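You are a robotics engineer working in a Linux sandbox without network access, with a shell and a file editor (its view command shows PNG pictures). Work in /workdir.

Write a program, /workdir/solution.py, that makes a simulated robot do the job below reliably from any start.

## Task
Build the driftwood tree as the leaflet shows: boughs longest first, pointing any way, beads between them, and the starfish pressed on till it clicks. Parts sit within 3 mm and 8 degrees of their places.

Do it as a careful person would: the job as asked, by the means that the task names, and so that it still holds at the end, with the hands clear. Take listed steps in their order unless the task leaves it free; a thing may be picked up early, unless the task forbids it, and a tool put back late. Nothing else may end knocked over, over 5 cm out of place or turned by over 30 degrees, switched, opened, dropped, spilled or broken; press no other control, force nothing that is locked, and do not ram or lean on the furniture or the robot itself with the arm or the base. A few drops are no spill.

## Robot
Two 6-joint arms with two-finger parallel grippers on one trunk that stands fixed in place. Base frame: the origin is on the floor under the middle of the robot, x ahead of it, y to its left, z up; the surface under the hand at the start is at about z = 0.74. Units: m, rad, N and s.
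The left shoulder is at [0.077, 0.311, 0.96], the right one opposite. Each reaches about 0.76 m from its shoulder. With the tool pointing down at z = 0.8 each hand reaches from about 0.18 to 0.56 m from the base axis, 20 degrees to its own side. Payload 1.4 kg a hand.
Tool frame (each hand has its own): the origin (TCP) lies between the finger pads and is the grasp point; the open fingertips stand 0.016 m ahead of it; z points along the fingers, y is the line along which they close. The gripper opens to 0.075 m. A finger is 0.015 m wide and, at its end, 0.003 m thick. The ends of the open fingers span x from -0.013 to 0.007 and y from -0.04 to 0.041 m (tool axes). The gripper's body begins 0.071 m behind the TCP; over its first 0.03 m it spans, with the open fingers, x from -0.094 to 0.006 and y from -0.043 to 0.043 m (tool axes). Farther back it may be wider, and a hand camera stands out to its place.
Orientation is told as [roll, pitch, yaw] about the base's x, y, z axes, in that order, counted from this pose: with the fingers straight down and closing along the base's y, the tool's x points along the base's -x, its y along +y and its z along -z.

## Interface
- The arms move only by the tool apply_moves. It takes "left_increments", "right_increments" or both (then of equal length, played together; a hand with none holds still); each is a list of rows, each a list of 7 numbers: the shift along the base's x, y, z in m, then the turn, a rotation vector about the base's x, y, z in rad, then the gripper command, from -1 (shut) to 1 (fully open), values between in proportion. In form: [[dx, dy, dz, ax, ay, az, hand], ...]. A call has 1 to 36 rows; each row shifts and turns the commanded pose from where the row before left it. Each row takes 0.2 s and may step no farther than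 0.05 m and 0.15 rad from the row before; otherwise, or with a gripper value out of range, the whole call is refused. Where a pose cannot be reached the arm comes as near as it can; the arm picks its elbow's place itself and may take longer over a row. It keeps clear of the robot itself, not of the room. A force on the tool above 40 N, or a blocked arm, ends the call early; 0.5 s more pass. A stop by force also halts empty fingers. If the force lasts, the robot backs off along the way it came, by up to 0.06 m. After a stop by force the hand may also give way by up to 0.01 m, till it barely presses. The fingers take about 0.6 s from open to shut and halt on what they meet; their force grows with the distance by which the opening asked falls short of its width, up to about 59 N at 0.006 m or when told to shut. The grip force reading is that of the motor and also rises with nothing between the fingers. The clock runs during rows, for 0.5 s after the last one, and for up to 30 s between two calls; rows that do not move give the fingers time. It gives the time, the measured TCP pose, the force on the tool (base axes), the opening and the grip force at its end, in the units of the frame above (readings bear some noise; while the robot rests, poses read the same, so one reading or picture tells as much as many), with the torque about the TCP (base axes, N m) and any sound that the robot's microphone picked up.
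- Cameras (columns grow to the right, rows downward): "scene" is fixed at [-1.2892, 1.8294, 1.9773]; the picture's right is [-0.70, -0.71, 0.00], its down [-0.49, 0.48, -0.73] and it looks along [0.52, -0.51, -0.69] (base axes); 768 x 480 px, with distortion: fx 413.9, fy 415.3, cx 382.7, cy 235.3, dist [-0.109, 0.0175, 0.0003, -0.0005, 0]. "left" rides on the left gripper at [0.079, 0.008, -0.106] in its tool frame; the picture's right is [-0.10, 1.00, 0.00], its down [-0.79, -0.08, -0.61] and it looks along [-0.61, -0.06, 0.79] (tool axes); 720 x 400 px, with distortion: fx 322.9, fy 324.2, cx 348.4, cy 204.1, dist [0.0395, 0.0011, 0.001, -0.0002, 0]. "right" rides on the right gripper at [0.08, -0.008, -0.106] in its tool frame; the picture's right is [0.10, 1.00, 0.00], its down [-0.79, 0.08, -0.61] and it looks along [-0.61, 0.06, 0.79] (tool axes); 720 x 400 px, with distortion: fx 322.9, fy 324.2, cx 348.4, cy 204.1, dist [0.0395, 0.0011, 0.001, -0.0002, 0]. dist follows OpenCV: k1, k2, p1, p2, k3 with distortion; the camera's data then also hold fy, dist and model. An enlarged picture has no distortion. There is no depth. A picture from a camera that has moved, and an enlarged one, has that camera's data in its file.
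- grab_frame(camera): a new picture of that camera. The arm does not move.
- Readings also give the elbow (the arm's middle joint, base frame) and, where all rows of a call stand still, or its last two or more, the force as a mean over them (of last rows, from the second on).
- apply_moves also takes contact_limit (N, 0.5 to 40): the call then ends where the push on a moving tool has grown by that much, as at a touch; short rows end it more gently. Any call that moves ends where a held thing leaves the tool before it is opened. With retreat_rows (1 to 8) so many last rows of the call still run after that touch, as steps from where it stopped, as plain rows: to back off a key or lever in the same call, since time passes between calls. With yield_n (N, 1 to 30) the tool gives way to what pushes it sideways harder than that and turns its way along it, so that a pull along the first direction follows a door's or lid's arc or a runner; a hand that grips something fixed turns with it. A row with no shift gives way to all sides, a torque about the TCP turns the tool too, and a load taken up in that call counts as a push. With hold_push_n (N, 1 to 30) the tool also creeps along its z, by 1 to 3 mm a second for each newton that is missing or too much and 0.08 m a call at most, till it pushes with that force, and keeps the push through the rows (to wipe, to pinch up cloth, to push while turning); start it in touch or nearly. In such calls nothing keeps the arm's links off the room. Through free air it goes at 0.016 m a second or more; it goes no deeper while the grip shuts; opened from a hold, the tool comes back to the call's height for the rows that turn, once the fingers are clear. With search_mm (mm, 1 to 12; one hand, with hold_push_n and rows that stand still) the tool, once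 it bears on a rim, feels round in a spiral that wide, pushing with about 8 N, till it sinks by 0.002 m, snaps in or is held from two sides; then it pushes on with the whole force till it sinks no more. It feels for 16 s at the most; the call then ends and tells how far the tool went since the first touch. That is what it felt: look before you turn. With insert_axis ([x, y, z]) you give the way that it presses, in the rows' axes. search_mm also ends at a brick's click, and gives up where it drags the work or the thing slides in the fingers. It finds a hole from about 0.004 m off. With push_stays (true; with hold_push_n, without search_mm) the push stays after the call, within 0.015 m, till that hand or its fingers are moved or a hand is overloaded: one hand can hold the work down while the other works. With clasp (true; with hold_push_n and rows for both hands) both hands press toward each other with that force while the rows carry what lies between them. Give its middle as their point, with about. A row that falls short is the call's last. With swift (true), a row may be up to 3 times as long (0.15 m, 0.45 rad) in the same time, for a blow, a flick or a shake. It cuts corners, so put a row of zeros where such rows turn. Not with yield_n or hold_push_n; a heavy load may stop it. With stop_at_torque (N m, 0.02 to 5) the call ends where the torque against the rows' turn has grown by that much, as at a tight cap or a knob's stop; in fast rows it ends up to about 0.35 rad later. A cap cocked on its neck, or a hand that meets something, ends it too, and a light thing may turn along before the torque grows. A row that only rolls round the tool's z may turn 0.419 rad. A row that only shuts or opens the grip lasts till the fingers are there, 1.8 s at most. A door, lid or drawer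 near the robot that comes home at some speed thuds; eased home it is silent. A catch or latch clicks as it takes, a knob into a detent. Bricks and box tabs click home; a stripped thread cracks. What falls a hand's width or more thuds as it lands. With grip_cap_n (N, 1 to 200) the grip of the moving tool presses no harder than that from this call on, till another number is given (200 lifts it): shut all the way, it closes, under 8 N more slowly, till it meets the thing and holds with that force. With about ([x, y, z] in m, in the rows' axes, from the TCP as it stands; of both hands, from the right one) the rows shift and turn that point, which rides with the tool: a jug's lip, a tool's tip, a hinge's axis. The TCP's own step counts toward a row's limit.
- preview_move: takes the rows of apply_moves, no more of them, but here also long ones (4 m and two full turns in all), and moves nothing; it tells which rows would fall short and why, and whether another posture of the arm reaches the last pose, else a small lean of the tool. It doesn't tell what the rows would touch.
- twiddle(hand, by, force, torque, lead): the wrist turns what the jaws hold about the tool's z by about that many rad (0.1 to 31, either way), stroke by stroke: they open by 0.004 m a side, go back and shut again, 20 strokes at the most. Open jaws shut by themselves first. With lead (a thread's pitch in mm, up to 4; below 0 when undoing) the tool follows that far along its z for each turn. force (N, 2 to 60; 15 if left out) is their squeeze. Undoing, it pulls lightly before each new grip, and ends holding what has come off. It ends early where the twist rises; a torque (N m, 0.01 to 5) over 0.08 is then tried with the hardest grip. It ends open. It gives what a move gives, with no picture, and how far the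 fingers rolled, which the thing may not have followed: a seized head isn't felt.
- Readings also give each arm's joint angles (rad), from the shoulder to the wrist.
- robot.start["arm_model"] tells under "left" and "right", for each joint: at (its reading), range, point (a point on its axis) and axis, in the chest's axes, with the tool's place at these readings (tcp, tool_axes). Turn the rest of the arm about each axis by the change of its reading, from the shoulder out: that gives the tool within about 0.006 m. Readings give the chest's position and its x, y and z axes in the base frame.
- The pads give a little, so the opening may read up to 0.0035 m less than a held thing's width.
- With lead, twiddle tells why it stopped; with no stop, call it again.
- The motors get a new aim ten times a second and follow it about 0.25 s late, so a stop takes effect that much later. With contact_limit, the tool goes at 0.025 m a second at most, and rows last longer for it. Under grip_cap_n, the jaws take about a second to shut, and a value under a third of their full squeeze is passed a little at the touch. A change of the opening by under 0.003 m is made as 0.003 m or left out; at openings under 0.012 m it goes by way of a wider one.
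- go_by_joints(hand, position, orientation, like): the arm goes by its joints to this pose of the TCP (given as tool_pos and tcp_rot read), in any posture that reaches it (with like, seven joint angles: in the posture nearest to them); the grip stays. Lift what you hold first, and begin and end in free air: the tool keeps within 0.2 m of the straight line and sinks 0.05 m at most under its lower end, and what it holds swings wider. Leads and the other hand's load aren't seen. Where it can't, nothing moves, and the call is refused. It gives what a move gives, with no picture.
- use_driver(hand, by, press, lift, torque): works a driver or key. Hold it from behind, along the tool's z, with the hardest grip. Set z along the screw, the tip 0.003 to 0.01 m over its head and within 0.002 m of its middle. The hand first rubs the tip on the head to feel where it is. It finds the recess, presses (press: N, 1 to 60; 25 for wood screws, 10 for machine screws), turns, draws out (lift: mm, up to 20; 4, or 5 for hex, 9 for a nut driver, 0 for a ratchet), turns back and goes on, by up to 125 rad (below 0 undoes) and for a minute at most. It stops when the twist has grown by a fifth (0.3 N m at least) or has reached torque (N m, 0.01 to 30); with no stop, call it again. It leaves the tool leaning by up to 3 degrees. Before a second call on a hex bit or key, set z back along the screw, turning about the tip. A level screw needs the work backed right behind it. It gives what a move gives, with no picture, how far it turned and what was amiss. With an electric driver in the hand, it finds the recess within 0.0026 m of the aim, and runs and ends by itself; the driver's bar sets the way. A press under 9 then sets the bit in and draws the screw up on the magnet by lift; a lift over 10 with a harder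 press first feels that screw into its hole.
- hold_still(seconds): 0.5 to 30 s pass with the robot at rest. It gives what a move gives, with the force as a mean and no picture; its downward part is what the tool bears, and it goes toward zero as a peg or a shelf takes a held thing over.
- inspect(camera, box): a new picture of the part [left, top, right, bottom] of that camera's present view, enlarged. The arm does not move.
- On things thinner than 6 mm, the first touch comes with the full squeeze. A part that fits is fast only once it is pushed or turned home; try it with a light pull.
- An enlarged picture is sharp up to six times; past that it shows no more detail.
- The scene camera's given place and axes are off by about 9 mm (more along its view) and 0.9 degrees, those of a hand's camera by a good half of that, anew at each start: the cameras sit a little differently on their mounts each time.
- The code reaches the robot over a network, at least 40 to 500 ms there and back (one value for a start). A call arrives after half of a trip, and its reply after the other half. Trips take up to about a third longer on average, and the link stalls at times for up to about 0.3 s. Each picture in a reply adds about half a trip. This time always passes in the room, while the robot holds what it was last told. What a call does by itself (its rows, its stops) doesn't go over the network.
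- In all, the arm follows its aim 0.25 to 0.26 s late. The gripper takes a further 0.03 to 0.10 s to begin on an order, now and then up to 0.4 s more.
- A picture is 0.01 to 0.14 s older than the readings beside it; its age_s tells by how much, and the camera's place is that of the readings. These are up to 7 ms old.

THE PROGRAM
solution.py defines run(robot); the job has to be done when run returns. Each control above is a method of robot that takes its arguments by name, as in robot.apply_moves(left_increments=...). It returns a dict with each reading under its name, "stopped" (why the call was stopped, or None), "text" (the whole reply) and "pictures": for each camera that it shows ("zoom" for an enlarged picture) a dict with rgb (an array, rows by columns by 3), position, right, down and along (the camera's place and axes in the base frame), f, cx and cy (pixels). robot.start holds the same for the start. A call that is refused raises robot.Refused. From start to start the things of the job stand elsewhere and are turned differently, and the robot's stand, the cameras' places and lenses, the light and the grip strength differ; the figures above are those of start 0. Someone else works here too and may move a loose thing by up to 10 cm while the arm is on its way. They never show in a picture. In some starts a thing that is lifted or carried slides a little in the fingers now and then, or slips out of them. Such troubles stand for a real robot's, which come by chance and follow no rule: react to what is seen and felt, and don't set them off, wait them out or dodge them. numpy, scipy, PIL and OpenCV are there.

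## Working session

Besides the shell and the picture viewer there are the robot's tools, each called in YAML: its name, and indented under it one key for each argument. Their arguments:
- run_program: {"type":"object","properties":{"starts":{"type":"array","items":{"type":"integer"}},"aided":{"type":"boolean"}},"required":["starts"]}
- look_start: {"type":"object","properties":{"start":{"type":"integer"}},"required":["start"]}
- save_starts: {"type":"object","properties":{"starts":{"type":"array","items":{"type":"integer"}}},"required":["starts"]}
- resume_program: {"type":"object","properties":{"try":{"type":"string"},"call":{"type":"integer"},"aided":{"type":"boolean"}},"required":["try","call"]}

Start 0 reads:
clock: 0.0
left_tool_pos: [0.2565, 0.4658, 1.0219]
left_tcp_rot: [0.012, -0.002, 0.0]
left_contact_force: [0.2, 0.3, 0.0]
left_torque: [-0.01, -0.02, -0.02]
left_gripper_width: 0.075
left_gripper_force: 0.1
left_joint angles: [-0.599, 0.08, 0.0, 1.576, 1.478, 1.581, -0.599]
left_elbow: [0.094, 0.3229, 1.223]
right_tool_pos: [0.2999, -0.1468, 0.9686]
right_tcp_rot: [0.0, 0.004, -0.004]
right_contact_force: [0.7, -0.1, -0.1]
right_torque: [0.0, 0.03, -0.03]
right_gripper_width: 0.075
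right_gripper_force: 0.0
right_joint angles: [0.494, 0.194, 0.0, 1.658, 1.292, 1.569, 0.496]
right_elbow: [0.122, -0.2661, 1.2191]
chest position: [-0.0, -0.0, 0.96]
chest axes: [[1.0, 0.0, 0.0], [0.0, 1.0, 0.0], [0.0, 0.0, 1.0]]
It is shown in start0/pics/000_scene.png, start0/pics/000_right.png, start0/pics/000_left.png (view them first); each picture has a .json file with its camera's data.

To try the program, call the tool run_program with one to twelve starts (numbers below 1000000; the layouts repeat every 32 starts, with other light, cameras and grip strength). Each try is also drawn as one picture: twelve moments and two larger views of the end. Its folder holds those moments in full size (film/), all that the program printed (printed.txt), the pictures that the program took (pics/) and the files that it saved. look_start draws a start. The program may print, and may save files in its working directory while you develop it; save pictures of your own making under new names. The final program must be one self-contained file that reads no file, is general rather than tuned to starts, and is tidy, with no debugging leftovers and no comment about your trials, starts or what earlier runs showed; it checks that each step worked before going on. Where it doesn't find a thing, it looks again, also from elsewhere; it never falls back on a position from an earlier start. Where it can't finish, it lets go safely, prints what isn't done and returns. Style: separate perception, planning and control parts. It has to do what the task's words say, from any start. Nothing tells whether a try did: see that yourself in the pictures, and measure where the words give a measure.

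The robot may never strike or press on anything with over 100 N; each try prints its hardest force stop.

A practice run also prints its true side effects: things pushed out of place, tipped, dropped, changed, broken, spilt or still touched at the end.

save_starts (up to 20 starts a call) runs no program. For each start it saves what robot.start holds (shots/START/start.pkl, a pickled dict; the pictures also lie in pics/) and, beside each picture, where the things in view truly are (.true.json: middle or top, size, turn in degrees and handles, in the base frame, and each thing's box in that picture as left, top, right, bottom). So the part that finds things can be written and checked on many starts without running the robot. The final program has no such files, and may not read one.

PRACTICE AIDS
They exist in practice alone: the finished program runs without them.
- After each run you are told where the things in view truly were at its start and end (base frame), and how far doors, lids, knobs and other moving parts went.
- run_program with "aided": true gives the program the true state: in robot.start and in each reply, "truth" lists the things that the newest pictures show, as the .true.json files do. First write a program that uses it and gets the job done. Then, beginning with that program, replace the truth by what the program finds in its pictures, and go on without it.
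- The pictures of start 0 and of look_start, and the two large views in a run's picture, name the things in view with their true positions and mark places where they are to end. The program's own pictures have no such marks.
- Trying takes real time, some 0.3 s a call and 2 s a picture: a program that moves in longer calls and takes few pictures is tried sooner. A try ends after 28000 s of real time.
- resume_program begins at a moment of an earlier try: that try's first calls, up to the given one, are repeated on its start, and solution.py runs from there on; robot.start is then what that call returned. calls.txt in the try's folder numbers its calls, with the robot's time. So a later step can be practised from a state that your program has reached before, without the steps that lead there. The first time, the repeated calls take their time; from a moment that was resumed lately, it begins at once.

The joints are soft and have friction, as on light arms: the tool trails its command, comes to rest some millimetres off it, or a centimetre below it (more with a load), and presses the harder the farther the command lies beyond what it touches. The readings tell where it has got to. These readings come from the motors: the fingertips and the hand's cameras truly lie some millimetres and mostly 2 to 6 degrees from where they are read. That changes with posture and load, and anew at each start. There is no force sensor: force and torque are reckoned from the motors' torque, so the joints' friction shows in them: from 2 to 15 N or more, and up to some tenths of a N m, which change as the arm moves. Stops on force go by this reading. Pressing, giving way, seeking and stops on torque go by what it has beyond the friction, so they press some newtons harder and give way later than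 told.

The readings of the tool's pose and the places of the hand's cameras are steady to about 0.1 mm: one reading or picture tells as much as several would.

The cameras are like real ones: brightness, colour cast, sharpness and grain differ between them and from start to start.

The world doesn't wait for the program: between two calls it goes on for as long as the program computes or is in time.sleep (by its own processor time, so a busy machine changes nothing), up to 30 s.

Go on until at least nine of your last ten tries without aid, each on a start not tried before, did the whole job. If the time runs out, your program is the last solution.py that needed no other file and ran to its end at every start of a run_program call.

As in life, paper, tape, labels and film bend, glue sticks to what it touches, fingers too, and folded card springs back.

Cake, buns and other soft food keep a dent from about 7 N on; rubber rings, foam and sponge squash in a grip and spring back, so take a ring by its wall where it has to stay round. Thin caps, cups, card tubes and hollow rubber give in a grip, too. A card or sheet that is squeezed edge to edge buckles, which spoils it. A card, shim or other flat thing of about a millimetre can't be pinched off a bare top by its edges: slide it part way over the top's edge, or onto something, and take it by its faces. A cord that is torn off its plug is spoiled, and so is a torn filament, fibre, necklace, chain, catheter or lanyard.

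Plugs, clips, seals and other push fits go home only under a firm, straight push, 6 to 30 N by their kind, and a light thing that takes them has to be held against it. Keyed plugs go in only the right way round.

```bash
cd /workdir; ls -laR . | head -50; for f in start0/pics/*.json; do echo $f; cat $f; echo; done; nproc; free -g; python3 -c "import cv2, numpy, scipy; print(cv2.__version__, numpy.__version__, scipy.__version__)"
```

```text
.:
total 16
drwxr-xr-x  4 agent agent 4096 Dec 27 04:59 .
drwxr-xr-x 22 root  root  4096 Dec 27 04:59 ..
drwxr-xr-x  2 agent agent 4096 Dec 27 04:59 pics
drwxr-xr-x  3 agent agent 4096 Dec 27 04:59 start0

./pics:
total 8
drwxr-xr-x 2 agent agent 4096 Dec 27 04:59 .
drwxr-xr-x 4 agent agent 4096 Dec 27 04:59 ..

./start0:
total 12
drwxr-xr-x 3 agent agent 4096 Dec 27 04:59 .
drwxr-xr-x 4 agent agent 4096 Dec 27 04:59 ..
drwxr-xr-x 2 agent agent 4096 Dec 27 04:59 pics

./start0/pics:
total 1236
drwxr-xr-x 2 agent agent   4096 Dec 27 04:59 .
drwxr-xr-x 3 agent agent   4096 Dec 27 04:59 ..
-rw-r--r-- 1 agent agent    276 Jan  1  1970 000_left.json
-rw-r--r-- 1 agent agent 322527 Jan  1  1970 000_left.png
-rw-r--r-- 1 agent agent    276 Jan  1  1970 000_right.json
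-rw-r--r-- 1 agent agent 392548 Jan  1  1970 000_right.png
-rw-r--r-- 1 agent agent    277 Jan  1  1970 000_scene.json
-rw-r--r-- 1 agent agent 524856 Jan  1  1970 000_scene.png
start0/pics/000_left.json
{"position": [0.1767, 0.4726, 1.1276], "right": [0.0986, 0.9951, 0.0121], "down": [0.7862, -0.0854, 0.6121], "along": [0.6101, -0.0508, -0.7907], "f": 322.9, "cx": 348.4, "cy": 204.1, "fy": 324.2, "dist": [0.0395, 0.0011, 0.001, -0.0002, 0], "model": "radial", "age_s": 0.049}
start0/pics/000_right.json
{"position": [0.2194, -0.1546, 1.0745], "right": [-0.0932, 0.9956, 0.0005], "down": [0.7889, 0.0736, 0.6101], "along": [0.6074, 0.0573, -0.7924], "f": 322.9, "cx": 348.4, "cy": 204.1, "fy": 324.2, "dist": [0.0395, 0.0011, 0.001, -0.0002, 0], "model": "radial", "age_s": 0.037}
start0/pics/000_scene.json
{"position": [-1.2892, 1.8294, 1.9773], "right": [-0.7002, -0.7139, 0.0], "down": [-0.4907, 0.4813, -0.7263], "along": [0.5186, -0.5086, -0.6874], "f": 413.9, "cx": 382.7, "cy": 235.3, "fy": 415.3, "dist": [-0.109, 0.0175, 0.0003, -0.0005, 0], "model": "radial", "age_s": 0.03}
2
               total        used        free      shared  buff/cache   available
Mem:               3           0           3           0           0           3
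Swap:              0           0           0
4.12.0 2.3.5 1.16.1
```

View /workdir/start0/pics/000_scene.png

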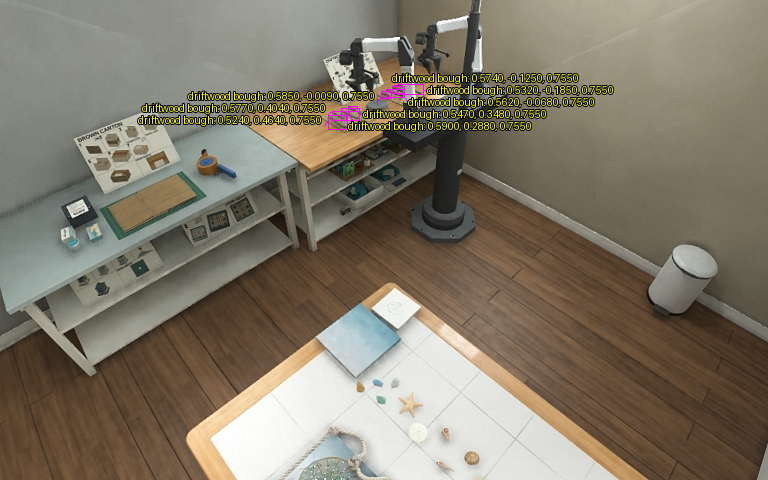

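View /workdir/start0/pics/000_right.png

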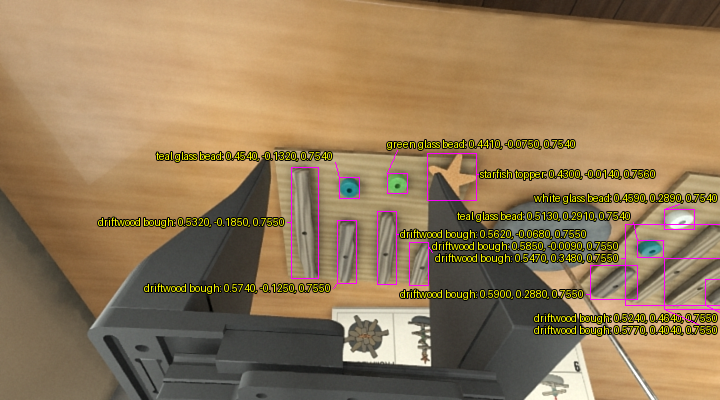

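View /workdir/start0/pics/000_left.png

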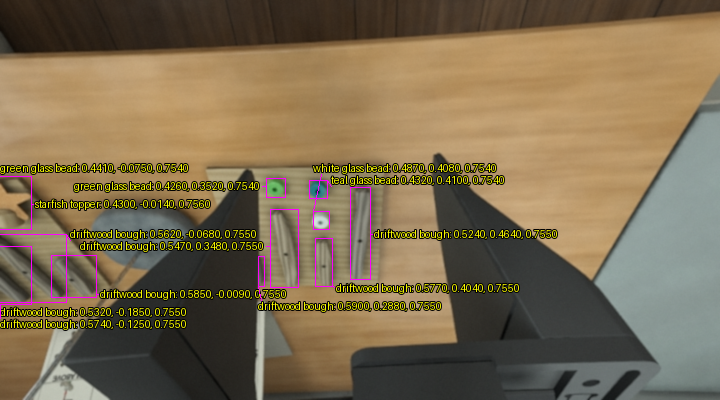

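save_starts:
  starts: [0,1,2,3,4,5,6,7,8,9,10,11,12,13,14,15,16,17,18,19]

```text
shots/0: start.pkl, pics/000_scene.true.json, pics/000_right.true.json, pics/000_left.true.json
shots/1: start.pkl, pics/000_scene.true.json, pics/000_right.true.json, pics/000_left.true.json
shots/2: start.pkl, pics/000_scene.true.json, pics/000_right.true.json, pics/000_left.true.json
shots/3: start.pkl, pics/000_scene.true.json, pics/000_right.true.json, pics/000_left.true.json
shots/4: start.pkl, pics/000_scene.true.json, pics/000_right.true.json, pics/000_left.true.json
shots/5: start.pkl, pics/000_scene.true.json, pics/000_right.true.json, pics/000_left.true.json
shots/6: start.pkl, pics/000_scene.true.json, pics/000_right.true.json, pics/000_left.true.json
shots/7: start.pkl, pics/000_scene.true.json, pics/000_right.true.json, pics/000_left.true.json
shots/8: start.pkl, pics/000_scene.true.json, pics/000_right.true.json, pics/000_left.true.json
shots/9: start.pkl, pics/000_scene.true.json, pics/000_right.true.json, pics/000_left.true.json
shots/10: start.pkl, pics/000_scene.true.json, pics/000_right.true.json, pics/000_left.true.json
shots/11: start.pkl, pics/000_scene.true.json, pics/000_right.true.json, pics/000_left.true.json
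shots/12: start.pkl, pics/000_scene.true.json, pics/000_right.true.json, pics/000_left.true.json
shots/13: start.pkl, pics/000_scene.true.json, pics/000_right.true.json, pics/000_left.true.json
shots/14: start.pkl, pics/000_scene.true.json, pics/000_right.true.json, pics/000_left.true.json
shots/15: start.pkl, pics/000_scene.true.json, pics/000_right.true.json, pics/000_left.true.json
shots/16: start.pkl, pics/000_scene.true.json, pics/000_right.true.json, pics/000_left.true.json
shots/17: start.pkl, pics/000_scene.true.json, pics/000_right.true.json, pics/000_left.true.json
shots/18: start.pkl, pics/000_scene.true.json, pics/000_right.true.json, pics/000_left.true.json
shots/19: start.pkl, pics/000_scene.true.json, pics/000_right.true.json, pics/000_left.true.json
```

look_start:
  start: 1

```text
clock: 0.0
left_tool_pos: [0.2825, 0.4286, 0.9641]
left_tcp_rot: [0.012, 0.005, 0.0]
left_contact_force: [-0.6, -1.7, -0.2]
left_torque: [0.01, 0.01, 0.01]
left_gripper_width: 0.0751
left_gripper_force: 0.1
left_joint angles: [-0.442, 0.093, 0.0, 1.792, 1.257, 1.583, -0.442]
left_elbow: [0.0999, 0.3189, 1.223]
right_tool_pos: [0.2759, -0.1882, 1.0194]
right_tcp_rot: [0.004, 0.0, -0.004]
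right_contact_force: [0.1, 0.2, -0.6]
right_torque: [0.02, 0.0, 0.01]
right_gripper_width: 0.0751
right_gripper_force: 0.0
right_joint angles: [0.403, 0.049, 0.0, 1.618, 1.473, 1.567, 0.407]
right_elbow: [0.0898, -0.287, 1.224]
chest position: [-0.0, 0.0001, 0.96]
chest axes: [[1.0, 0.0, 0.0], [0.0, 1.0, 0.0], [0.0, 0.0, 1.0]]
pictures: runs/002_start1/pics/000_scene.png, runs/002_start1/pics/000_right.png, runs/002_start1/pics/000_left.png
```

```bash
cd /workdir; ls -R shots/0; for f in shots/0/pics/*.true.json; do echo $f; cat $f; echo; done; python3 -c "
import pickle
d=pickle.load(open('shots/0/start.pkl','rb'))
for k,v in d.items():
    if k=='pictures':
        for c,p in v.items(): print(c,{a:(b if a!='rgb' else b.shape) for a,b in p.items()})
    else: print(k,':',v)
"
```

```text
shots/0:
pics
start.pkl

shots/0/pics:
000_left.json
000_left.png
000_left.true.json
000_right.json
000_right.png
000_right.true.json
000_scene.json
000_scene.png
000_scene.true.json
shots/0/pics/000_left.true.json
{"time_s": 0.0, "things": [{"name": "driftwood bough", "centre": [0.532, -0.185, 0.755], "size": [0.2, 0.027, 0.014], "yaw": 5.0, "tilt": 0, "foot_top_z": [0.748, 0.762], "box": [-36, 271, -1, 303]}, {"name": "teal glass bead", "centre": [0.513, 0.291, 0.754], "size": [0.024, 0.024, 0.012], "yaw": -92.0, "tilt": 0, "foot_top_z": [0.748, 0.76]}, {"name": "driftwood bough", "centre": [0.524, 0.464, 0.755], "size": [0.181, 0.025, 0.014], "yaw": -4.0, "tilt": 0, "foot_top_z": [0.748, 0.762], "box": [350, 187, 370, 279]}, {"name": "teal glass bead", "centre": [0.454, -0.132, 0.754], "size": [0.024, 0.024, 0.012], "yaw": -87.0, "tilt": 0, "foot_top_z": [0.748, 0.76]}, {"name": "driftwood bough", "centre": [0.547, 0.348, 0.755], "size": [0.162, 0.024, 0.014], "yaw": -1.0, "tilt":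 0, "foot_top_z": [0.748, 0.762], "box": [270, 209, 298, 287]}, {"name": "teal glass bead", "centre": [0.432, 0.41, 0.754], "size": [0.024, 0.024, 0.012], "yaw": -92.0, "tilt": 0, "foot_top_z": [0.748, 0.76], "box": [309, 180, 327, 198]}, {"name": "driftwood bough", "centre": [0.562, -0.068, 0.755], "size": [0.143, 0.026, 0.014], "yaw": 5.0, "tilt": 0, "foot_top_z": [0.748, 0.762], "box": [-19, 234, 66, 302]}, {"name": "green glass bead", "centre": [0.441, -0.075, 0.754], "size": [0.024, 0.024, 0.012], "yaw": -87.0, "tilt": 0, "foot_top_z": [0.748, 0.76], "box": [-35, 200, -19, 218]}, {"name": "driftwood bough", "centre": [0.574, -0.125, 0.755], "size": [0.124, 0.025, 0.014], "yaw": 1.0, "tilt": 0, "foot_top_z": [0.748, 0.762], "box": [-37, 246, 31, 304]}, {"name": "green glass bead", "centre": [0.426, 0.352, 0.754], "size": [0.024, 0.024, 0.012], "yaw": -92.0, "tilt": 0, "foot_top_z": [0.748, 0.76], "box": [266, 178, 285, 197]}, {"name": "driftwood bough", "centre": [0.577, 0.404, 0.755], "size": [0.105, 0.024, 0.014], "yaw": -1.0, "tilt": 0, "foot_top_z": [0.748, 0.762], "box": [315, 238, 332, 286]}, {"name": "white glass bead", "centre": [0.487, 0.408, 0.754], "size": [0.024, 0.024, 0.012], "yaw": -92.0, "tilt": 0, "foot_top_z": [0.748, 0.76], "box": [313, 211, 329, 229]}, {"name": "driftwood bough", "centre": [0.585, -0.009, 0.755], "size": [0.086, 0.026, 0.014], "yaw": 5.0, "tilt": 0, "foot_top_z": [0.748, 0.762], "box": [51, 255, 96, 297]}, {"name": "white glass bead", "centre": [0.459, 0.289, 0.754], "size": [0.024, 0.024, 0.012], "yaw": -12.0, "tilt": 0, "foot_top_z": [0.748, 0.76]}, {"name": "driftwood bough", "centre": [0.59, 0.288, 0.755], "size": [0.067, 0.025, 0.014], "yaw": -4.0, "tilt": 0, "foot_top_z": [0.748, 0.762], "box": [258, 256, 264, 286]}, {"name":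 "starfish topper", "centre": [0.43, -0.014, 0.756], "size": [0.065, 0.024, 0.071], "yaw": -100.0, "tilt": 105, "foot_top_z": [0.73, 0.781], "box": [-33, 176, 31, 229]}]}
shots/0/pics/000_right.true.json
{"time_s": 0.0, "things": [{"name": "driftwood bough", "centre": [0.532, -0.185, 0.755], "size": [0.2, 0.027, 0.014], "yaw": 5.0, "tilt": 0, "foot_top_z": [0.748, 0.762], "box": [291, 167, 318, 278]}, {"name": "teal glass bead", "centre": [0.513, 0.291, 0.754], "size": [0.024, 0.024, 0.012], "yaw": -92.0, "tilt": 0, "foot_top_z": [0.748, 0.76], "box": [637, 240, 663, 257]}, {"name": "driftwood bough", "centre": [0.524, 0.464, 0.755], "size": [0.181, 0.025, 0.014], "yaw": -4.0, "tilt": 0, "foot_top_z": [0.748, 0.762], "box": [705, 279, 733, 305]}, {"name": "teal glass bead", "centre": [0.454, -0.132, 0.754], "size": [0.024, 0.024, 0.012], "yaw": -87.0, "tilt": 0, "foot_top_z": [0.748, 0.76], "box": [339, 177, 359, 198]}, {"name": "driftwood bough", "centre": [0.547, 0.348, 0.755], "size": [0.162, 0.024, 0.014], "yaw": -1.0, "tilt": 0, "foot_top_z": [0.748, 0.762], "box": [625, 224, 728, 305]}, {"name": "teal glass bead", "centre": [0.432, 0.41, 0.754], "size": [0.024, 0.024, 0.012], "yaw": -92.0, "tilt": 0, "foot_top_z": [0.748, 0.76]}, {"name": "driftwood bough", "centre": [0.562, -0.068, 0.755], "size": [0.143, 0.026, 0.014], "yaw": 5.0, "tilt": 0, "foot_top_z": [0.748, 0.762], "box": [377, 211, 396, 284]}, {"name": "green glass bead", "centre": [0.441, -0.075, 0.754], "size": [0.024, 0.024, 0.012], "yaw": -87.0, "tilt": 0, "foot_top_z": [0.748, 0.76], "box": [387, 173, 407, 193]}, {"name": "driftwood bough", "centre": [0.574, -0.125, 0.755], "size": [0.124, 0.025, 0.014], "yaw": 1.0, "tilt": 0, "foot_top_z": [0.748, 0.762], "box": [337, 220, 356, 283]}, {"name": "green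 glass bead", "centre": [0.426, 0.352, 0.754], "size": [0.024, 0.024, 0.012], "yaw": -92.0, "tilt": 0, "foot_top_z": [0.748, 0.76]}, {"name": "driftwood bough", "centre": [0.577, 0.404, 0.755], "size": [0.105, 0.024, 0.014], "yaw": -1.0, "tilt": 0, "foot_top_z": [0.748, 0.762], "box": [664, 258, 733, 309]}, {"name": "white glass bead", "centre": [0.487, 0.408, 0.754], "size": [0.024, 0.024, 0.012], "yaw": -92.0, "tilt": 0, "foot_top_z": [0.748, 0.76]}, {"name": "driftwood bough", "centre": [0.585, -0.009, 0.755], "size": [0.086, 0.026, 0.014], "yaw": 5.0, "tilt": 0, "foot_top_z": [0.748, 0.762], "box": [409, 242, 428, 285]}, {"name": "white glass bead", "centre": [0.459, 0.289, 0.754], "size": [0.024, 0.024, 0.012], "yaw": -12.0, "tilt": 0, "foot_top_z": [0.748, 0.76], "box": [664, 209, 694, 229]}, {"name": "driftwood bough", "centre": [0.59, 0.288, 0.755], "size": [0.067, 0.025, 0.014], "yaw": -4.0, "tilt": 0, "foot_top_z": [0.748, 0.762], "box": [590, 265, 637, 299]}, {"name": "starfish topper", "centre": [0.43, -0.014, 0.756], "size": [0.065, 0.024, 0.071], "yaw": -100.0, "tilt": 105, "foot_top_z": [0.73, 0.781], "box": [427, 153, 476, 200]}]}
shots/0/pics/000_scene.true.json
{"time_s": 0.0, "things": [{"name": "driftwood bough", "centre": [0.532, -0.185, 0.755], "size": [0.2, 0.027, 0.014], "yaw": 5.0, "tilt": 0, "foot_top_z": [0.748, 0.762], "box": [397, 84, 423, 94]}, {"name": "teal glass bead", "centre": [0.513, 0.291, 0.754], "size": [0.024, 0.024, 0.012], "yaw": -92.0, "tilt": 0, "foot_top_z": [0.748, 0.76]}, {"name": "driftwood bough", "centre": [0.524, 0.464, 0.755], "size": [0.181, 0.025, 0.014], "yaw": -4.0, "tilt": 0, "foot_top_z": [0.748, 0.762], "box": [328, 115, 347, 129]}, {"name": "teal glass bead", "centre": [0.454, -0.132, 0.754], "size": [0.024, 0.024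, 0.012], "yaw": -87.0, "tilt": 0, "foot_top_z": [0.748, 0.76]}, {"name": "driftwood bough", "centre": [0.547, 0.348, 0.755], "size": [0.162, 0.024, 0.014], "yaw": -1.0, "tilt": 0, "foot_top_z": [0.748, 0.762], "box": [341, 108, 359, 120]}, {"name": "teal glass bead", "centre": [0.432, 0.41, 0.754], "size": [0.024, 0.024, 0.012], "yaw": -92.0, "tilt": 0, "foot_top_z": [0.748, 0.76]}, {"name": "driftwood bough", "centre": [0.562, -0.068, 0.755], "size": [0.143, 0.026, 0.014], "yaw": 5.0, "tilt": 0, "foot_top_z": [0.748, 0.762], "box": [386, 89, 404, 97]}, {"name": "green glass bead", "centre": [0.441, -0.075, 0.754], "size": [0.024, 0.024, 0.012], "yaw": -87.0, "tilt": 0, "foot_top_z": [0.748, 0.76]}, {"name": "driftwood bough", "centre": [0.574, -0.125, 0.755], "size": [0.124, 0.025, 0.014], "yaw": 1.0, "tilt": 0, "foot_top_z": [0.748, 0.762], "box": [392, 86, 404, 93]}, {"name": "green glass bead", "centre": [0.426, 0.352, 0.754], "size": [0.024, 0.024, 0.012], "yaw": -92.0, "tilt": 0, "foot_top_z": [0.748, 0.76]}, {"name": "driftwood bough", "centre": [0.577, 0.404, 0.755], "size": [0.105, 0.024, 0.014], "yaw": -1.0, "tilt": 0, "foot_top_z": [0.748, 0.762], "box": [332, 111, 346, 120]}, {"name": "white glass bead", "centre": [0.487, 0.408, 0.754], "size": [0.024, 0.024, 0.012], "yaw": -92.0, "tilt": 0, "foot_top_z": [0.748, 0.76]}, {"name": "driftwood bough", "centre": [0.585, -0.009, 0.755], "size": [0.086, 0.026, 0.014], "yaw": 5.0, "tilt": 0, "foot_top_z": [0.748, 0.762], "box": [381, 91, 391, 98]}, {"name": "white glass bead", "centre": [0.459, 0.289, 0.754], "size": [0.024, 0.024, 0.012], "yaw": -12.0, "tilt": 0, "foot_top_z": [0.748, 0.76]}, {"name": "driftwood bough", "centre": [0.59, 0.288, 0.755], "size": [0.067, 0.025, 0.014], "yaw": -4.0, "tilt": 0, "foot_top_z":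 [0.748, 0.762], "box": [348, 106, 357, 111]}, {"name": "starfish topper", "centre": [0.43, -0.014, 0.756], "size": [0.065, 0.024, 0.071], "yaw": -100.0, "tilt": 105, "foot_top_z": [0.73, 0.781]}]}
stopped : None
text : clock: 0.0
left_tool_pos: [0.2565, 0.4658, 1.0219]
left_tcp_rot: [0.012, -0.002, 0.0]
left_contact_force: [0.2, 0.3, 0.0]
left_torque: [-0.01, -0.02, -0.02]
left_gripper_width: 0.075
left_gripper_force: 0.1
left_joint angles: [-0.599, 0.08, 0.0, 1.576, 1.478, 1.581, -0.599]
left_elbow: [0.094, 0.3229, 1.223]
right_tool_pos: [0.2999, -0.1468, 0.9686]
right_tcp_rot: [0.0, 0.004, -0.004]
right_contact_force: [0.7, -0.1, -0.1]
right_torque: [0.0, 0.03, -0.03]
right_gripper_width: 0.075
right_gripper_force: 0.0
right_joint angles: [0.494, 0.194, 0.0, 1.658, 1.292, 1.569, 0.496]
right_elbow: [0.122, -0.2661, 1.2191]
chest position: [-0.0, -0.0, 0.96]
chest axes: [[1.0, 0.0, 0.0], [0.0, 1.0, 0.0], [0.0, 0.0, 1.0]]
clock : 0.0
left_tool_pos : [0.2565, 0.4658, 1.0219]
left_tcp_rot : [0.012, -0.002, 0.0]
left_contact_force : [0.2, 0.3, 0.0]
left_torque : [-0.01, -0.02, -0.02]
left_gripper_width : 0.075
left_gripper_force : 0.1
left_joint angles : [-0.599, 0.08, 0.0, 1.576, 1.478, 1.581, -0.599]
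left_elbow : [0.094, 0.3229, 1.223]
right_tool_pos : [0.2999, -0.1468, 0.9686]
right_tcp_rot : [0.0, 0.004, -0.004]
right_contact_force : [0.7, -0.1, -0.1]
right_torque : [0.0, 0.03, -0.03]
right_gripper_width : 0.075
right_gripper_force : 0.0
right_joint angles : [0.494, 0.194, 0.0, 1.658, 1.292, 1.569, 0.496]
right_elbow : [0.122, -0.2661, 1.2191]
chest position : [-0.0, -0.0, 0.96]
chest axes : [[1.0, 0.0, 0.0], [0.0, 1.0, 0.0], [0.0, 0.0, 1.0]]
scene {'position': array([-1.2892,  1.8294,  1.9773]), 'right': array([-0.7002, -0.7139,  0.    ]), 'down': array([-0.4907,  0.4813, -0.7263]), 'along': array([ 0.5186, -0.5086, -0.6874]), 'f': 413.9, 'cx': 382.7, 'cy': 235.3, 'fy': 415.3, 'dist': array([-0.109 ,  0.0175,  0.0003, -0.0005,  0.    ]), 'model': 'radial', 'age_s': 0.03, 'rgb': (480, 768, 3)}
right {'position': array([ 0.2194, -0.1546,  1.0745]), 'right': array([-9.320e-02,  9.956e-01,  5.000e-04]), 'down': array([0.7889, 0.0736, 0.6101]), 'along': array([ 0.6074,  0.0573, -0.7924]), 'f': 322.9, 'cx': 348.4, 'cy': 204.1, 'fy': 324.2, 'dist': array([ 0.0395,  0.0011,  0.001 , -0.0002,  0.    ]), 'model': 'radial', 'age_s': 0.037, 'rgb': (400, 720, 3)}
left {'position': array([0.1767, 0.4726, 1.1276]), 'right': array([0.0986, 0.9951, 0.0121]), 'down': array([ 0.7862, -0.0854,  0.6121]), 'along': array([ 0.6101, -0.0508, -0.7907]), 'f': 322.9, 'cx': 348.4, 'cy': 204.1, 'fy': 324.2, 'dist': array([ 0.0395,  0.0011,  0.001 , -0.0002,  0.    ]), 'model': 'radial', 'age_s': 0.049, 'rgb': (400, 720, 3)}
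arm_model : {'left': {'at': [-0.59795, 0.07959, 0.0, 1.57586, 1.47812, 1.5804, -0.59795], 'range': [[-2.58309, 3.01942], [-1.53589, 2.05949], [0.0, 0.0], [0.03491, 3.05433], [-1.53589, 1.53589], [0.03491, 3.10669], [-2.05949, 2.05949]], 'point': [[0.06, 0.3, -0.0409], [0.0765, 0.3112, 0.0], [0.0765, 0.3112, 0.0], [0.0939, 0.3231, 0.2632], [0.2999, 0.4633, 0.3022], [0.333, 0.4859, 0.2285], [0.3004, 0.4641, 0.1929]], 'axis': [[0.0, 0.0, -1.0], [-0.5629, 0.8265, 0.0], [0.0, 0.0, 0.0], [-0.5629, 0.8265, 0.0], [-0.5629, 0.8265, 0.0], [0.8265, 0.5629, 0.0078], [-0.0011, -0.0124, 0.9999]], 'slides': [False, False, False, False, False, False, False], 'tcp': [0.2565, 0.4658, 0.0619], 'tool_axes': [[-1.0, 0.0001, -0.0011], [0.0001, 0.9999, 0.0124], [0.0011, 0.0124, -0.9999]]}, 'right': {'at': [0.4934, 0.19408, 0.0, 1.65789, 1.29172, 1.56905, 0.49637], 'range': [[-2.58309, 3.01942], [-1.53589, 2.05949], [0.0, 0.0], [0.03491, 3.05433], [-1.53589, 1.53589], [0.03491, 3.10669], [-2.05949, 2.05949]], 'point': [[0.06, -0.3, -0.0409], [0.0776, -0.2905, 0.0], [0.0776, -0.2905, 0.0], [0.1224, -0.2664, 0.259], [0.3444, -0.147, 0.2487], [0.3791, -0.1284, 0.1746], [0.3442, -0.1471, 0.1394]], 'axis': [[0.0, 0.0, 1.0], [-0.4736, 0.8807, 0.0], [0.0, 0.0, 0.0], [-0.4736, 0.8807, 0.0], [-0.4736, 0.8807, 0.0], [-0.8807, -0.4736, 0.0021], [-0.0027, 0.0006, -1.0]], 'slides': [False, False, False, False, False, False, False], 'tcp': [0.2998, -0.1469, 0.0085], 'tool_axes': [[-1.0, 0.003, 0.0027], [0.003, 1.0, 0.0006], [-0.0027, 0.0006, -1.0]]}}
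```

View /workdir/runs/002_start1/pics/000_right.png

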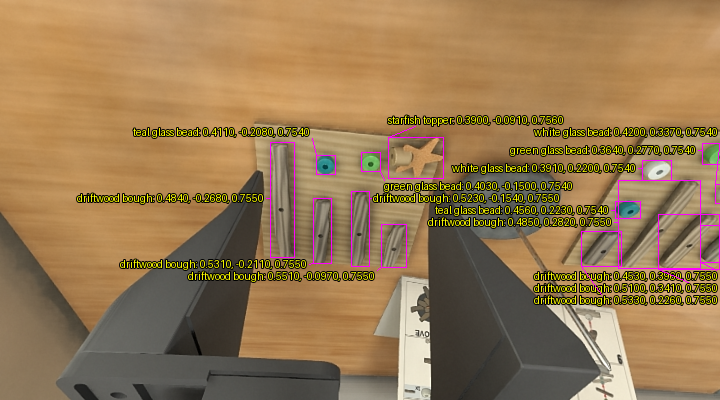

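```bash
cd /workdir; python3 -c "
import json,pickle
for s in range(20):
    t=json.load(open(f'shots/{s}/pics/000_right.true.json'))['things']
    d=pickle.load(open(f'shots/{s}/start.pkl','rb'))
    print('--',s,len(t),d['left_tool_pos'],d['right_tool_pos'], d['chest position'])
    print('  B',' '.join('%d:(%.3f,%.3f,%.3f,%d)'%(x['size'][0]*1000,*x['centre'],x['yaw']) for x in t if 'bough' in x['name']))
    print('  b',' '.join('%s(%.3f,%.3f)'%(x['name'][0],*x['centre'][:2]) for x in t if 'bead' in x['name']))
    print('  o',[(x['name'],x['centre'],x['size'],x['yaw'],x['tilt']) for x in t if 'bead' not in x['name'] and 'bough' not in x['name']])
"
python3 -c "
import cv2,numpy as np
ims=[]
for s in range(0,8):
    ims.append(np.hstack([cv2.imread(f'shots/{s}/pics/000_right.png'),cv2.imread(f'shots/{s}/pics/000_left.png')]))
cv2.imwrite('pics/m1.png',np.vstack(ims[:4]))
cv2.imwrite('pics/m2.png',np.vstack(ims[4:]))
"
```

```text
-- 0 16 [0.2565, 0.4658, 1.0219] [0.2999, -0.1468, 0.9686] [-0.0, -0.0, 0.96]
  B 200:(0.532,-0.185,0.755,5) 181:(0.524,0.464,0.755,-4) 162:(0.547,0.348,0.755,-1) 143:(0.562,-0.068,0.755,5) 124:(0.574,-0.125,0.755,1) 105:(0.577,0.404,0.755,-1) 86:(0.585,-0.009,0.755,5) 67:(0.590,0.288,0.755,-4)
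  b t(0.513,0.291) t(0.454,-0.132) t(0.432,0.410) g(0.441,-0.075) g(0.426,0.352) w(0.487,0.408) w(0.459,0.289)
  o [('starfish topper', [0.43, -0.014, 0.756], [0.065, 0.024, 0.071], -100.0, 105)]
-- 1 16 [0.2825, 0.4286, 0.9641] [0.2759, -0.1882, 1.0194] [-0.0, 0.0001, 0.96]
  B 200:(0.484,-0.268,0.755,0) 181:(0.453,0.396,0.755,1) 162:(0.485,0.282,0.755,4) 143:(0.523,-0.154,0.755,0) 124:(0.531,-0.211,0.755,-4) 105:(0.510,0.341,0.755,4) 86:(0.551,-0.097,0.755,0) 67:(0.533,0.226,0.755,1)
  b t(0.456,0.223) t(0.411,-0.208) t(0.365,0.335) g(0.403,-0.150) g(0.364,0.277) w(0.420,0.337) w(0.391,0.220)
  o [('starfish topper', [0.39, -0.091, 0.756], [0.065, 0.024, 0.071], 174.0, 104)]
-- 2 16 [0.2971, 0.4075, 0.9679] [0.3135, -0.2388, 1.0235] [-0.0, 0.0, 0.96]
  B 200:(0.505,-0.323,0.755,-9) 181:(0.510,0.324,0.755,4) 162:(0.549,0.212,0.755,7) 143:(0.562,-0.217,0.755,-9) 124:(0.560,-0.275,0.755,-13) 105:(0.571,0.272,0.755,7) 86:(0.599,-0.165,0.755,-9) 67:(0.599,0.158,0.755,4)
  b t(0.523,0.151) t(0.442,-0.252) t(0.426,0.258) g(0.444,-0.193) g(0.428,0.200) w(0.481,0.263) w(0.458,0.144)
  o [('starfish topper', [0.433, -0.137, 0.756], [0.065, 0.024, 0.071], -172.0, 104)]
-- 3 16 [0.3054, 0.1359, 0.9919] [0.2586, -0.0856, 1.0169] [-0.0001, 0.0001, 0.9601]
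  B 200:(0.498,-0.188,0.755,3) 181:(0.499,0.474,0.755,-23) 162:(0.483,0.356,0.755,-20) 143:(0.533,-0.072,0.755,3) 124:(0.543,-0.129,0.755,-1) 105:(0.529,0.400,0.755,-20) 86:(0.558,-0.013,0.755,3) 67:(0.504,0.285,0.755,-23)
  b t(0.432,0.313) t(0.423,-0.131) t(0.394,0.452) g(0.412,-0.073) g(0.370,0.399) w(0.445,0.432) w(0.371,0.336)
  o [('starfish topper', [0.357, 0.01, 0.748], [0.065, 0.024, 0.071], -165.0, 104)]
-- 4 16 [0.3065, 0.132, 0.9689] [0.2978, -0.1514, 0.9686] [-0.0001, 0.0002, 0.9598]
  B 200:(0.481,-0.242,0.755,-4) 181:(0.469,0.421,0.755,-4) 162:(0.492,0.305,0.755,-1) 143:(0.529,-0.132,0.755,-4) 124:(0.532,-0.190,0.755,-8) 105:(0.522,0.362,0.755,-1) 86:(0.562,-0.077,0.755,-4) 67:(0.535,0.245,0.755,-4)
  b t(0.443,0.245) t(0.405,-0.183) t(0.365,0.360) g(0.409,-0.118) g(0.371,0.309) w(0.432,0.365) w(0.393,0.251)
  o [('starfish topper', [0.364, -0.046, 0.751], [0.065, 0.024, 0.071], 98.0, 92)]
-- 5 16 [0.2919, 0.4214, 0.9664] [0.3198, -0.2304, 0.9689] [-0.0, 0.0003, 0.9602]
  B 200:(0.547,-0.327,0.755,5) 181:(0.511,0.375,0.755,-3) 162:(0.537,0.259,0.755,0) 143:(0.576,-0.210,0.755,5) 124:(0.588,-0.267,0.755,1) 105:(0.566,0.316,0.755,0) 86:(0.601,-0.134,0.755,16) 67:(0.581,0.200,0.755,-3)
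  b t(0.504,0.201) t(0.468,-0.274) t(0.421,0.318) g(0.455,-0.217) g(0.416,0.260) w(0.476,0.318) w(0.458,0.195)
  o [('starfish topper', [0.429, -0.081, 0.748], [0.065, 0.024, 0.071], 98.0, 104)]
-- 6 16 [0.2601, 0.4666, 0.9674] [0.3173, -0.1045, 0.9687] [0.0001, 0.0, 0.96]
  B 200:(0.517,-0.191,0.755,4) 181:(0.510,0.470,0.755,-5) 162:(0.532,0.353,0.755,-2) 143:(0.549,-0.074,0.755,4) 124:(0.560,-0.131,0.755,0) 105:(0.563,0.410,0.755,-2) 86:(0.572,-0.015,0.755,4) 67:(0.574,0.293,0.755,-5)
  b t(0.497,0.297) t(0.440,-0.136) t(0.418,0.417) g(0.428,-0.079) g(0.411,0.359) w(0.473,0.414) w(0.421,0.285)
  o [('starfish topper', [0.383, -0.03, 0.751], [0.065, 0.024, 0.071], 22.0, 91)]
-- 7 16 [0.2865, 0.4257, 0.9909] [0.3466, -0.1869, 0.9684] [-0.0001, -0.0002, 0.96]
  B 200:(0.533,-0.288,0.755,12) 181:(0.521,0.375,0.755,-9) 162:(0.534,0.257,0.755,-6) 143:(0.548,-0.168,0.755,12) 124:(0.567,-0.223,0.755,8) 105:(0.569,0.311,0.755,-6) 86:(0.563,-0.106,0.755,12) 67:(0.571,0.194,0.755,-9)
  b t(0.495,0.203) t(0.457,-0.237) t(0.425,0.329) g(0.429,-0.189) g(0.414,0.272) w(0.479,0.322) w(0.430,0.212)
  o [('starfish topper', [0.466, -0.123, 0.756], [0.065, 0.024, 0.071], 169.0, 104)]
-- 8 16 [0.2884, 0.4204, 0.9671] [0.3205, -0.2327, 0.9689] [-0.0, 0.0, 0.9601]
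  B 200:(0.468,-0.297,0.755,1) 181:(0.454,0.396,0.755,-6) 162:(0.472,0.279,0.755,-3) 143:(0.506,-0.182,0.755,1) 124:(0.514,-0.240,0.755,-3) 105:(0.504,0.334,0.755,-3) 86:(0.533,-0.124,0.755,1) 67:(0.512,0.217,0.755,-6)
  b t(0.436,0.223) t(0.394,-0.239) t(0.360,0.345) g(0.385,-0.180) g(0.351,0.287) w(0.414,0.341) w(0.371,0.228)
  o [('starfish topper', [0.446, -0.106, 0.756], [0.065, 0.024, 0.071], 109.0, 104)]
-- 9 16 [0.2965, 0.1532, 0.9689] [0.2844, -0.4286, 0.9668] [0.0001, 0.0001, 0.96]
  B 200:(0.484,-0.138,0.755,6) 181:(0.463,0.533,0.755,-10) 162:(0.473,0.415,0.755,-7) 143:(0.512,-0.021,0.755,6) 124:(0.525,-0.077,0.755,2) 105:(0.509,0.468,0.755,-7) 86:(0.534,0.039,0.755,6) 67:(0.507,0.332,0.755,-169)
  b t(0.434,0.362) t(0.405,-0.072) t(0.366,0.489) g(0.391,-0.029) g(0.354,0.432) w(0.420,0.481) w(0.360,0.367)
  o [('starfish topper', [0.331, 0.064, 0.748], [0.065, 0.024, 0.071], -52.0, 104)]
-- 10 16 [0.2611, 0.466, 0.9669] [0.3008, -0.1437, 1.0132] [-0.0001, -0.0001, 0.96]
  B 200:(0.531,-0.202,0.755,4) 181:(0.517,0.479,0.755,-1) 162:(0.545,0.364,0.755,2) 143:(0.563,-0.085,0.755,4) 124:(0.574,-0.142,0.755,0) 105:(0.572,0.422,0.755,2) 86:(0.587,-0.026,0.755,4) 67:(0.591,0.306,0.755,-1)
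  b t(0.514,0.305) t(0.454,-0.147) t(0.427,0.420) g(0.442,-0.089) g(0.424,0.362) w(0.482,0.421) w(0.449,0.305)
  o [('starfish topper', [0.431, -0.029, 0.756], [0.065, 0.024, 0.071], 25.0, 104)]
-- 11 16 [0.3301, 0.2178, 0.9899] [0.2596, -0.0867, 1.0241] [0.0, 0.0, 0.96]
  B 200:(0.418,-0.136,0.755,2) 181:(0.420,0.528,0.755,-4) 162:(0.443,0.412,0.755,-1) 143:(0.454,-0.021,0.755,2) 124:(0.463,-0.079,0.755,-2) 105:(0.473,0.469,0.755,-1) 86:(0.480,0.037,0.755,2) 67:(0.486,0.352,0.755,-4)
  b t(0.410,0.355) t(0.343,-0.079) t(0.328,0.473) g(0.352,-0.032) g(0.322,0.416) w(0.383,0.472) w(0.345,0.357)
  o [('starfish topper', [0.378, 0.073, 0.753], [0.065, 0.024, 0.071], -161.0, 114)]
-- 12 16 [0.3099, 0.1253, 0.9686] [0.2994, -0.1489, 0.9684] [0.0002, 0.0001, 0.9601]
  B 200:(0.510,-0.239,0.755,0) 181:(0.518,0.436,0.755,-12) 162:(0.525,0.317,0.755,-9) 143:(0.550,-0.126,0.755,0) 124:(0.557,-0.183,0.755,-4) 105:(0.562,0.370,0.755,-9) 86:(0.579,-0.069,0.755,0) 67:(0.559,0.252,0.755,-12)
  b t(0.483,0.266) t(0.450,-0.184) t(0.419,0.394) g(0.436,-0.130) g(0.405,0.338) w(0.473,0.385) w(0.409,0.262)
  o [('starfish topper', [0.408, -0.064, 0.756], [0.065, 0.024, 0.071], -3.0, 104)]
-- 13 16 [0.2708, 0.044, 0.9695] [0.2719, -0.1938, 1.028] [-0.0, -0.0, 0.9601]
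  B 200:(0.480,-0.278,0.755,0) 181:(0.471,0.372,0.755,-12) 162:(0.478,0.254,0.755,-9) 143:(0.521,-0.165,0.755,0) 124:(0.528,-0.222,0.755,-4) 105:(0.515,0.306,0.755,-9) 86:(0.549,-0.108,0.755,0) 67:(0.513,0.189,0.755,-12)
  b t(0.437,0.202) t(0.408,-0.218) t(0.372,0.330) g(0.400,-0.159) g(0.359,0.274) w(0.427,0.321) w(0.373,0.213)
  o [('starfish topper', [0.414, -0.088, 0.756], [0.065, 0.024, 0.071], -61.0, 104)]
-- 14 16 [0.328, 0.2202, 0.9684] [0.3209, -0.091, 0.9683] [-0.0, -0.0001, 0.96]
  B 200:(0.425,-0.135,0.755,-4) 181:(0.392,0.548,0.755,5) 162:(0.432,0.436,0.755,8) 143:(0.473,-0.024,0.755,-4) 124:(0.476,-0.082,0.755,-8) 105:(0.453,0.497,0.755,8) 86:(0.505,0.031,0.755,-4) 67:(0.483,0.383,0.755,5)
  b t(0.407,0.375) t(0.356,-0.070) t(0.309,0.480) g(0.352,-0.011) g(0.312,0.422) w(0.364,0.486) w(0.353,0.384)
  o [('starfish topper', [0.327, 0.051, 0.755], [0.065, 0.024, 0.071], -135.0, 108)]
-- 15 16 [0.2747, 0.4435, 1.0128] [0.3024, -0.1366, 0.9683] [0.0, 0.0, 0.96]
  B 200:(0.487,-0.240,0.755,4) 181:(0.457,0.413,0.755,1) 162:(0.490,0.299,0.755,4) 143:(0.519,-0.123,0.755,4) 124:(0.530,-0.180,0.755,0) 105:(0.515,0.358,0.755,4) 86:(0.542,-0.064,0.755,4) 67:(0.537,0.243,0.755,1)
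  b t(0.460,0.240) t(0.402,-0.196) t(0.370,0.352) g(0.398,-0.128) g(0.369,0.293) w(0.427,0.368) w(0.395,0.237)
  o [('starfish topper', [0.461, -0.057, 0.756], [0.065, 0.024, 0.071], 91.0, 104)]
-- 16 16 [0.2941, 0.1598, 1.0277] [0.3004, -0.1447, 1.0173] [-0.0, 0.0, 0.9599]
  B 200:(0.530,-0.199,0.755,3) 181:(0.530,0.491,0.755,-7) 162:(0.547,0.373,0.755,-4) 143:(0.565,-0.083,0.755,3) 124:(0.575,-0.141,0.755,-1) 105:(0.580,0.429,0.755,-4) 86:(0.590,-0.025,0.755,3) 67:(0.595,0.297,0.755,98)
  b t(0.510,0.318) t(0.470,-0.147) t(0.436,0.441) g(0.444,-0.084) g(0.427,0.384) w(0.490,0.436) w(0.446,0.324)
  o [('starfish topper', [0.399, -0.036, 0.752], [0.065, 0.024, 0.071], 50.0, 89)]
-- 17 16 [0.2873, 0.4239, 0.9659] [0.3098, -0.2441, 1.0104] [0.0002, -0.0001, 0.9599]
  B 200:(0.528,-0.306,0.755,2) 181:(0.495,0.389,0.755,-1) 162:(0.525,0.274,0.755,2) 143:(0.565,-0.191,0.755,2) 124:(0.574,-0.248,0.755,-2) 105:(0.552,0.333,0.755,2) 86:(0.591,-0.133,0.755,2) 67:(0.572,0.217,0.755,-1)
  b t(0.480,0.208) t(0.466,-0.241) t(0.407,0.329) g(0.444,-0.190) g(0.404,0.271) w(0.462,0.331) w(0.430,0.214)
  o [('starfish topper', [0.451, -0.088, 0.752], [0.065, 0.024, 0.071], 15.0, 90)]
-- 18 16 [0.2851, 0.4336, 0.9685] [0.2984, -0.1508, 1.0071] [-0.0001, -0.0, 0.9601]
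  B 200:(0.517,-0.274,0.755,-11) 181:(0.507,0.408,0.755,-3) 162:(0.532,0.292,0.755,0) 143:(0.579,-0.170,0.755,-11) 124:(0.574,-0.228,0.755,-15) 105:(0.561,0.349,0.755,0) 86:(0.617,-0.119,0.755,-11) 67:(0.575,0.233,0.755,-3)
  b t(0.498,0.235) t(0.457,-0.201) t(0.416,0.352) g(0.461,-0.142) g(0.411,0.294) w(0.471,0.351) w(0.433,0.236)
  o [('starfish topper', [0.409, -0.1, 0.751], [0.065, 0.024, 0.071], 87.0, 93)]
-- 19 16 [0.2621, 0.0775, 1.0105] [0.296, -0.1542, 0.9685] [0.0, 0.0001, 0.9598]
  B 200:(0.519,-0.242,0.755,2) 181:(0.497,0.412,0.755,0) 162:(0.528,0.297,0.755,3) 143:(0.554,-0.127,0.755,2) 124:(0.563,-0.184,0.755,-2) 105:(0.554,0.356,0.755,3) 86:(0.580,-0.069,0.755,2) 67:(0.575,0.241,0.755,0)
  b t(0.512,0.252) t(0.443,-0.185) t(0.409,0.351) g(0.433,-0.127) g(0.407,0.292) w(0.464,0.353) w(0.433,0.235)
  o [('starfish topper', [0.474, -0.035, 0.754], [0.065, 0.024, 0.071], -30.0, 87)]
```

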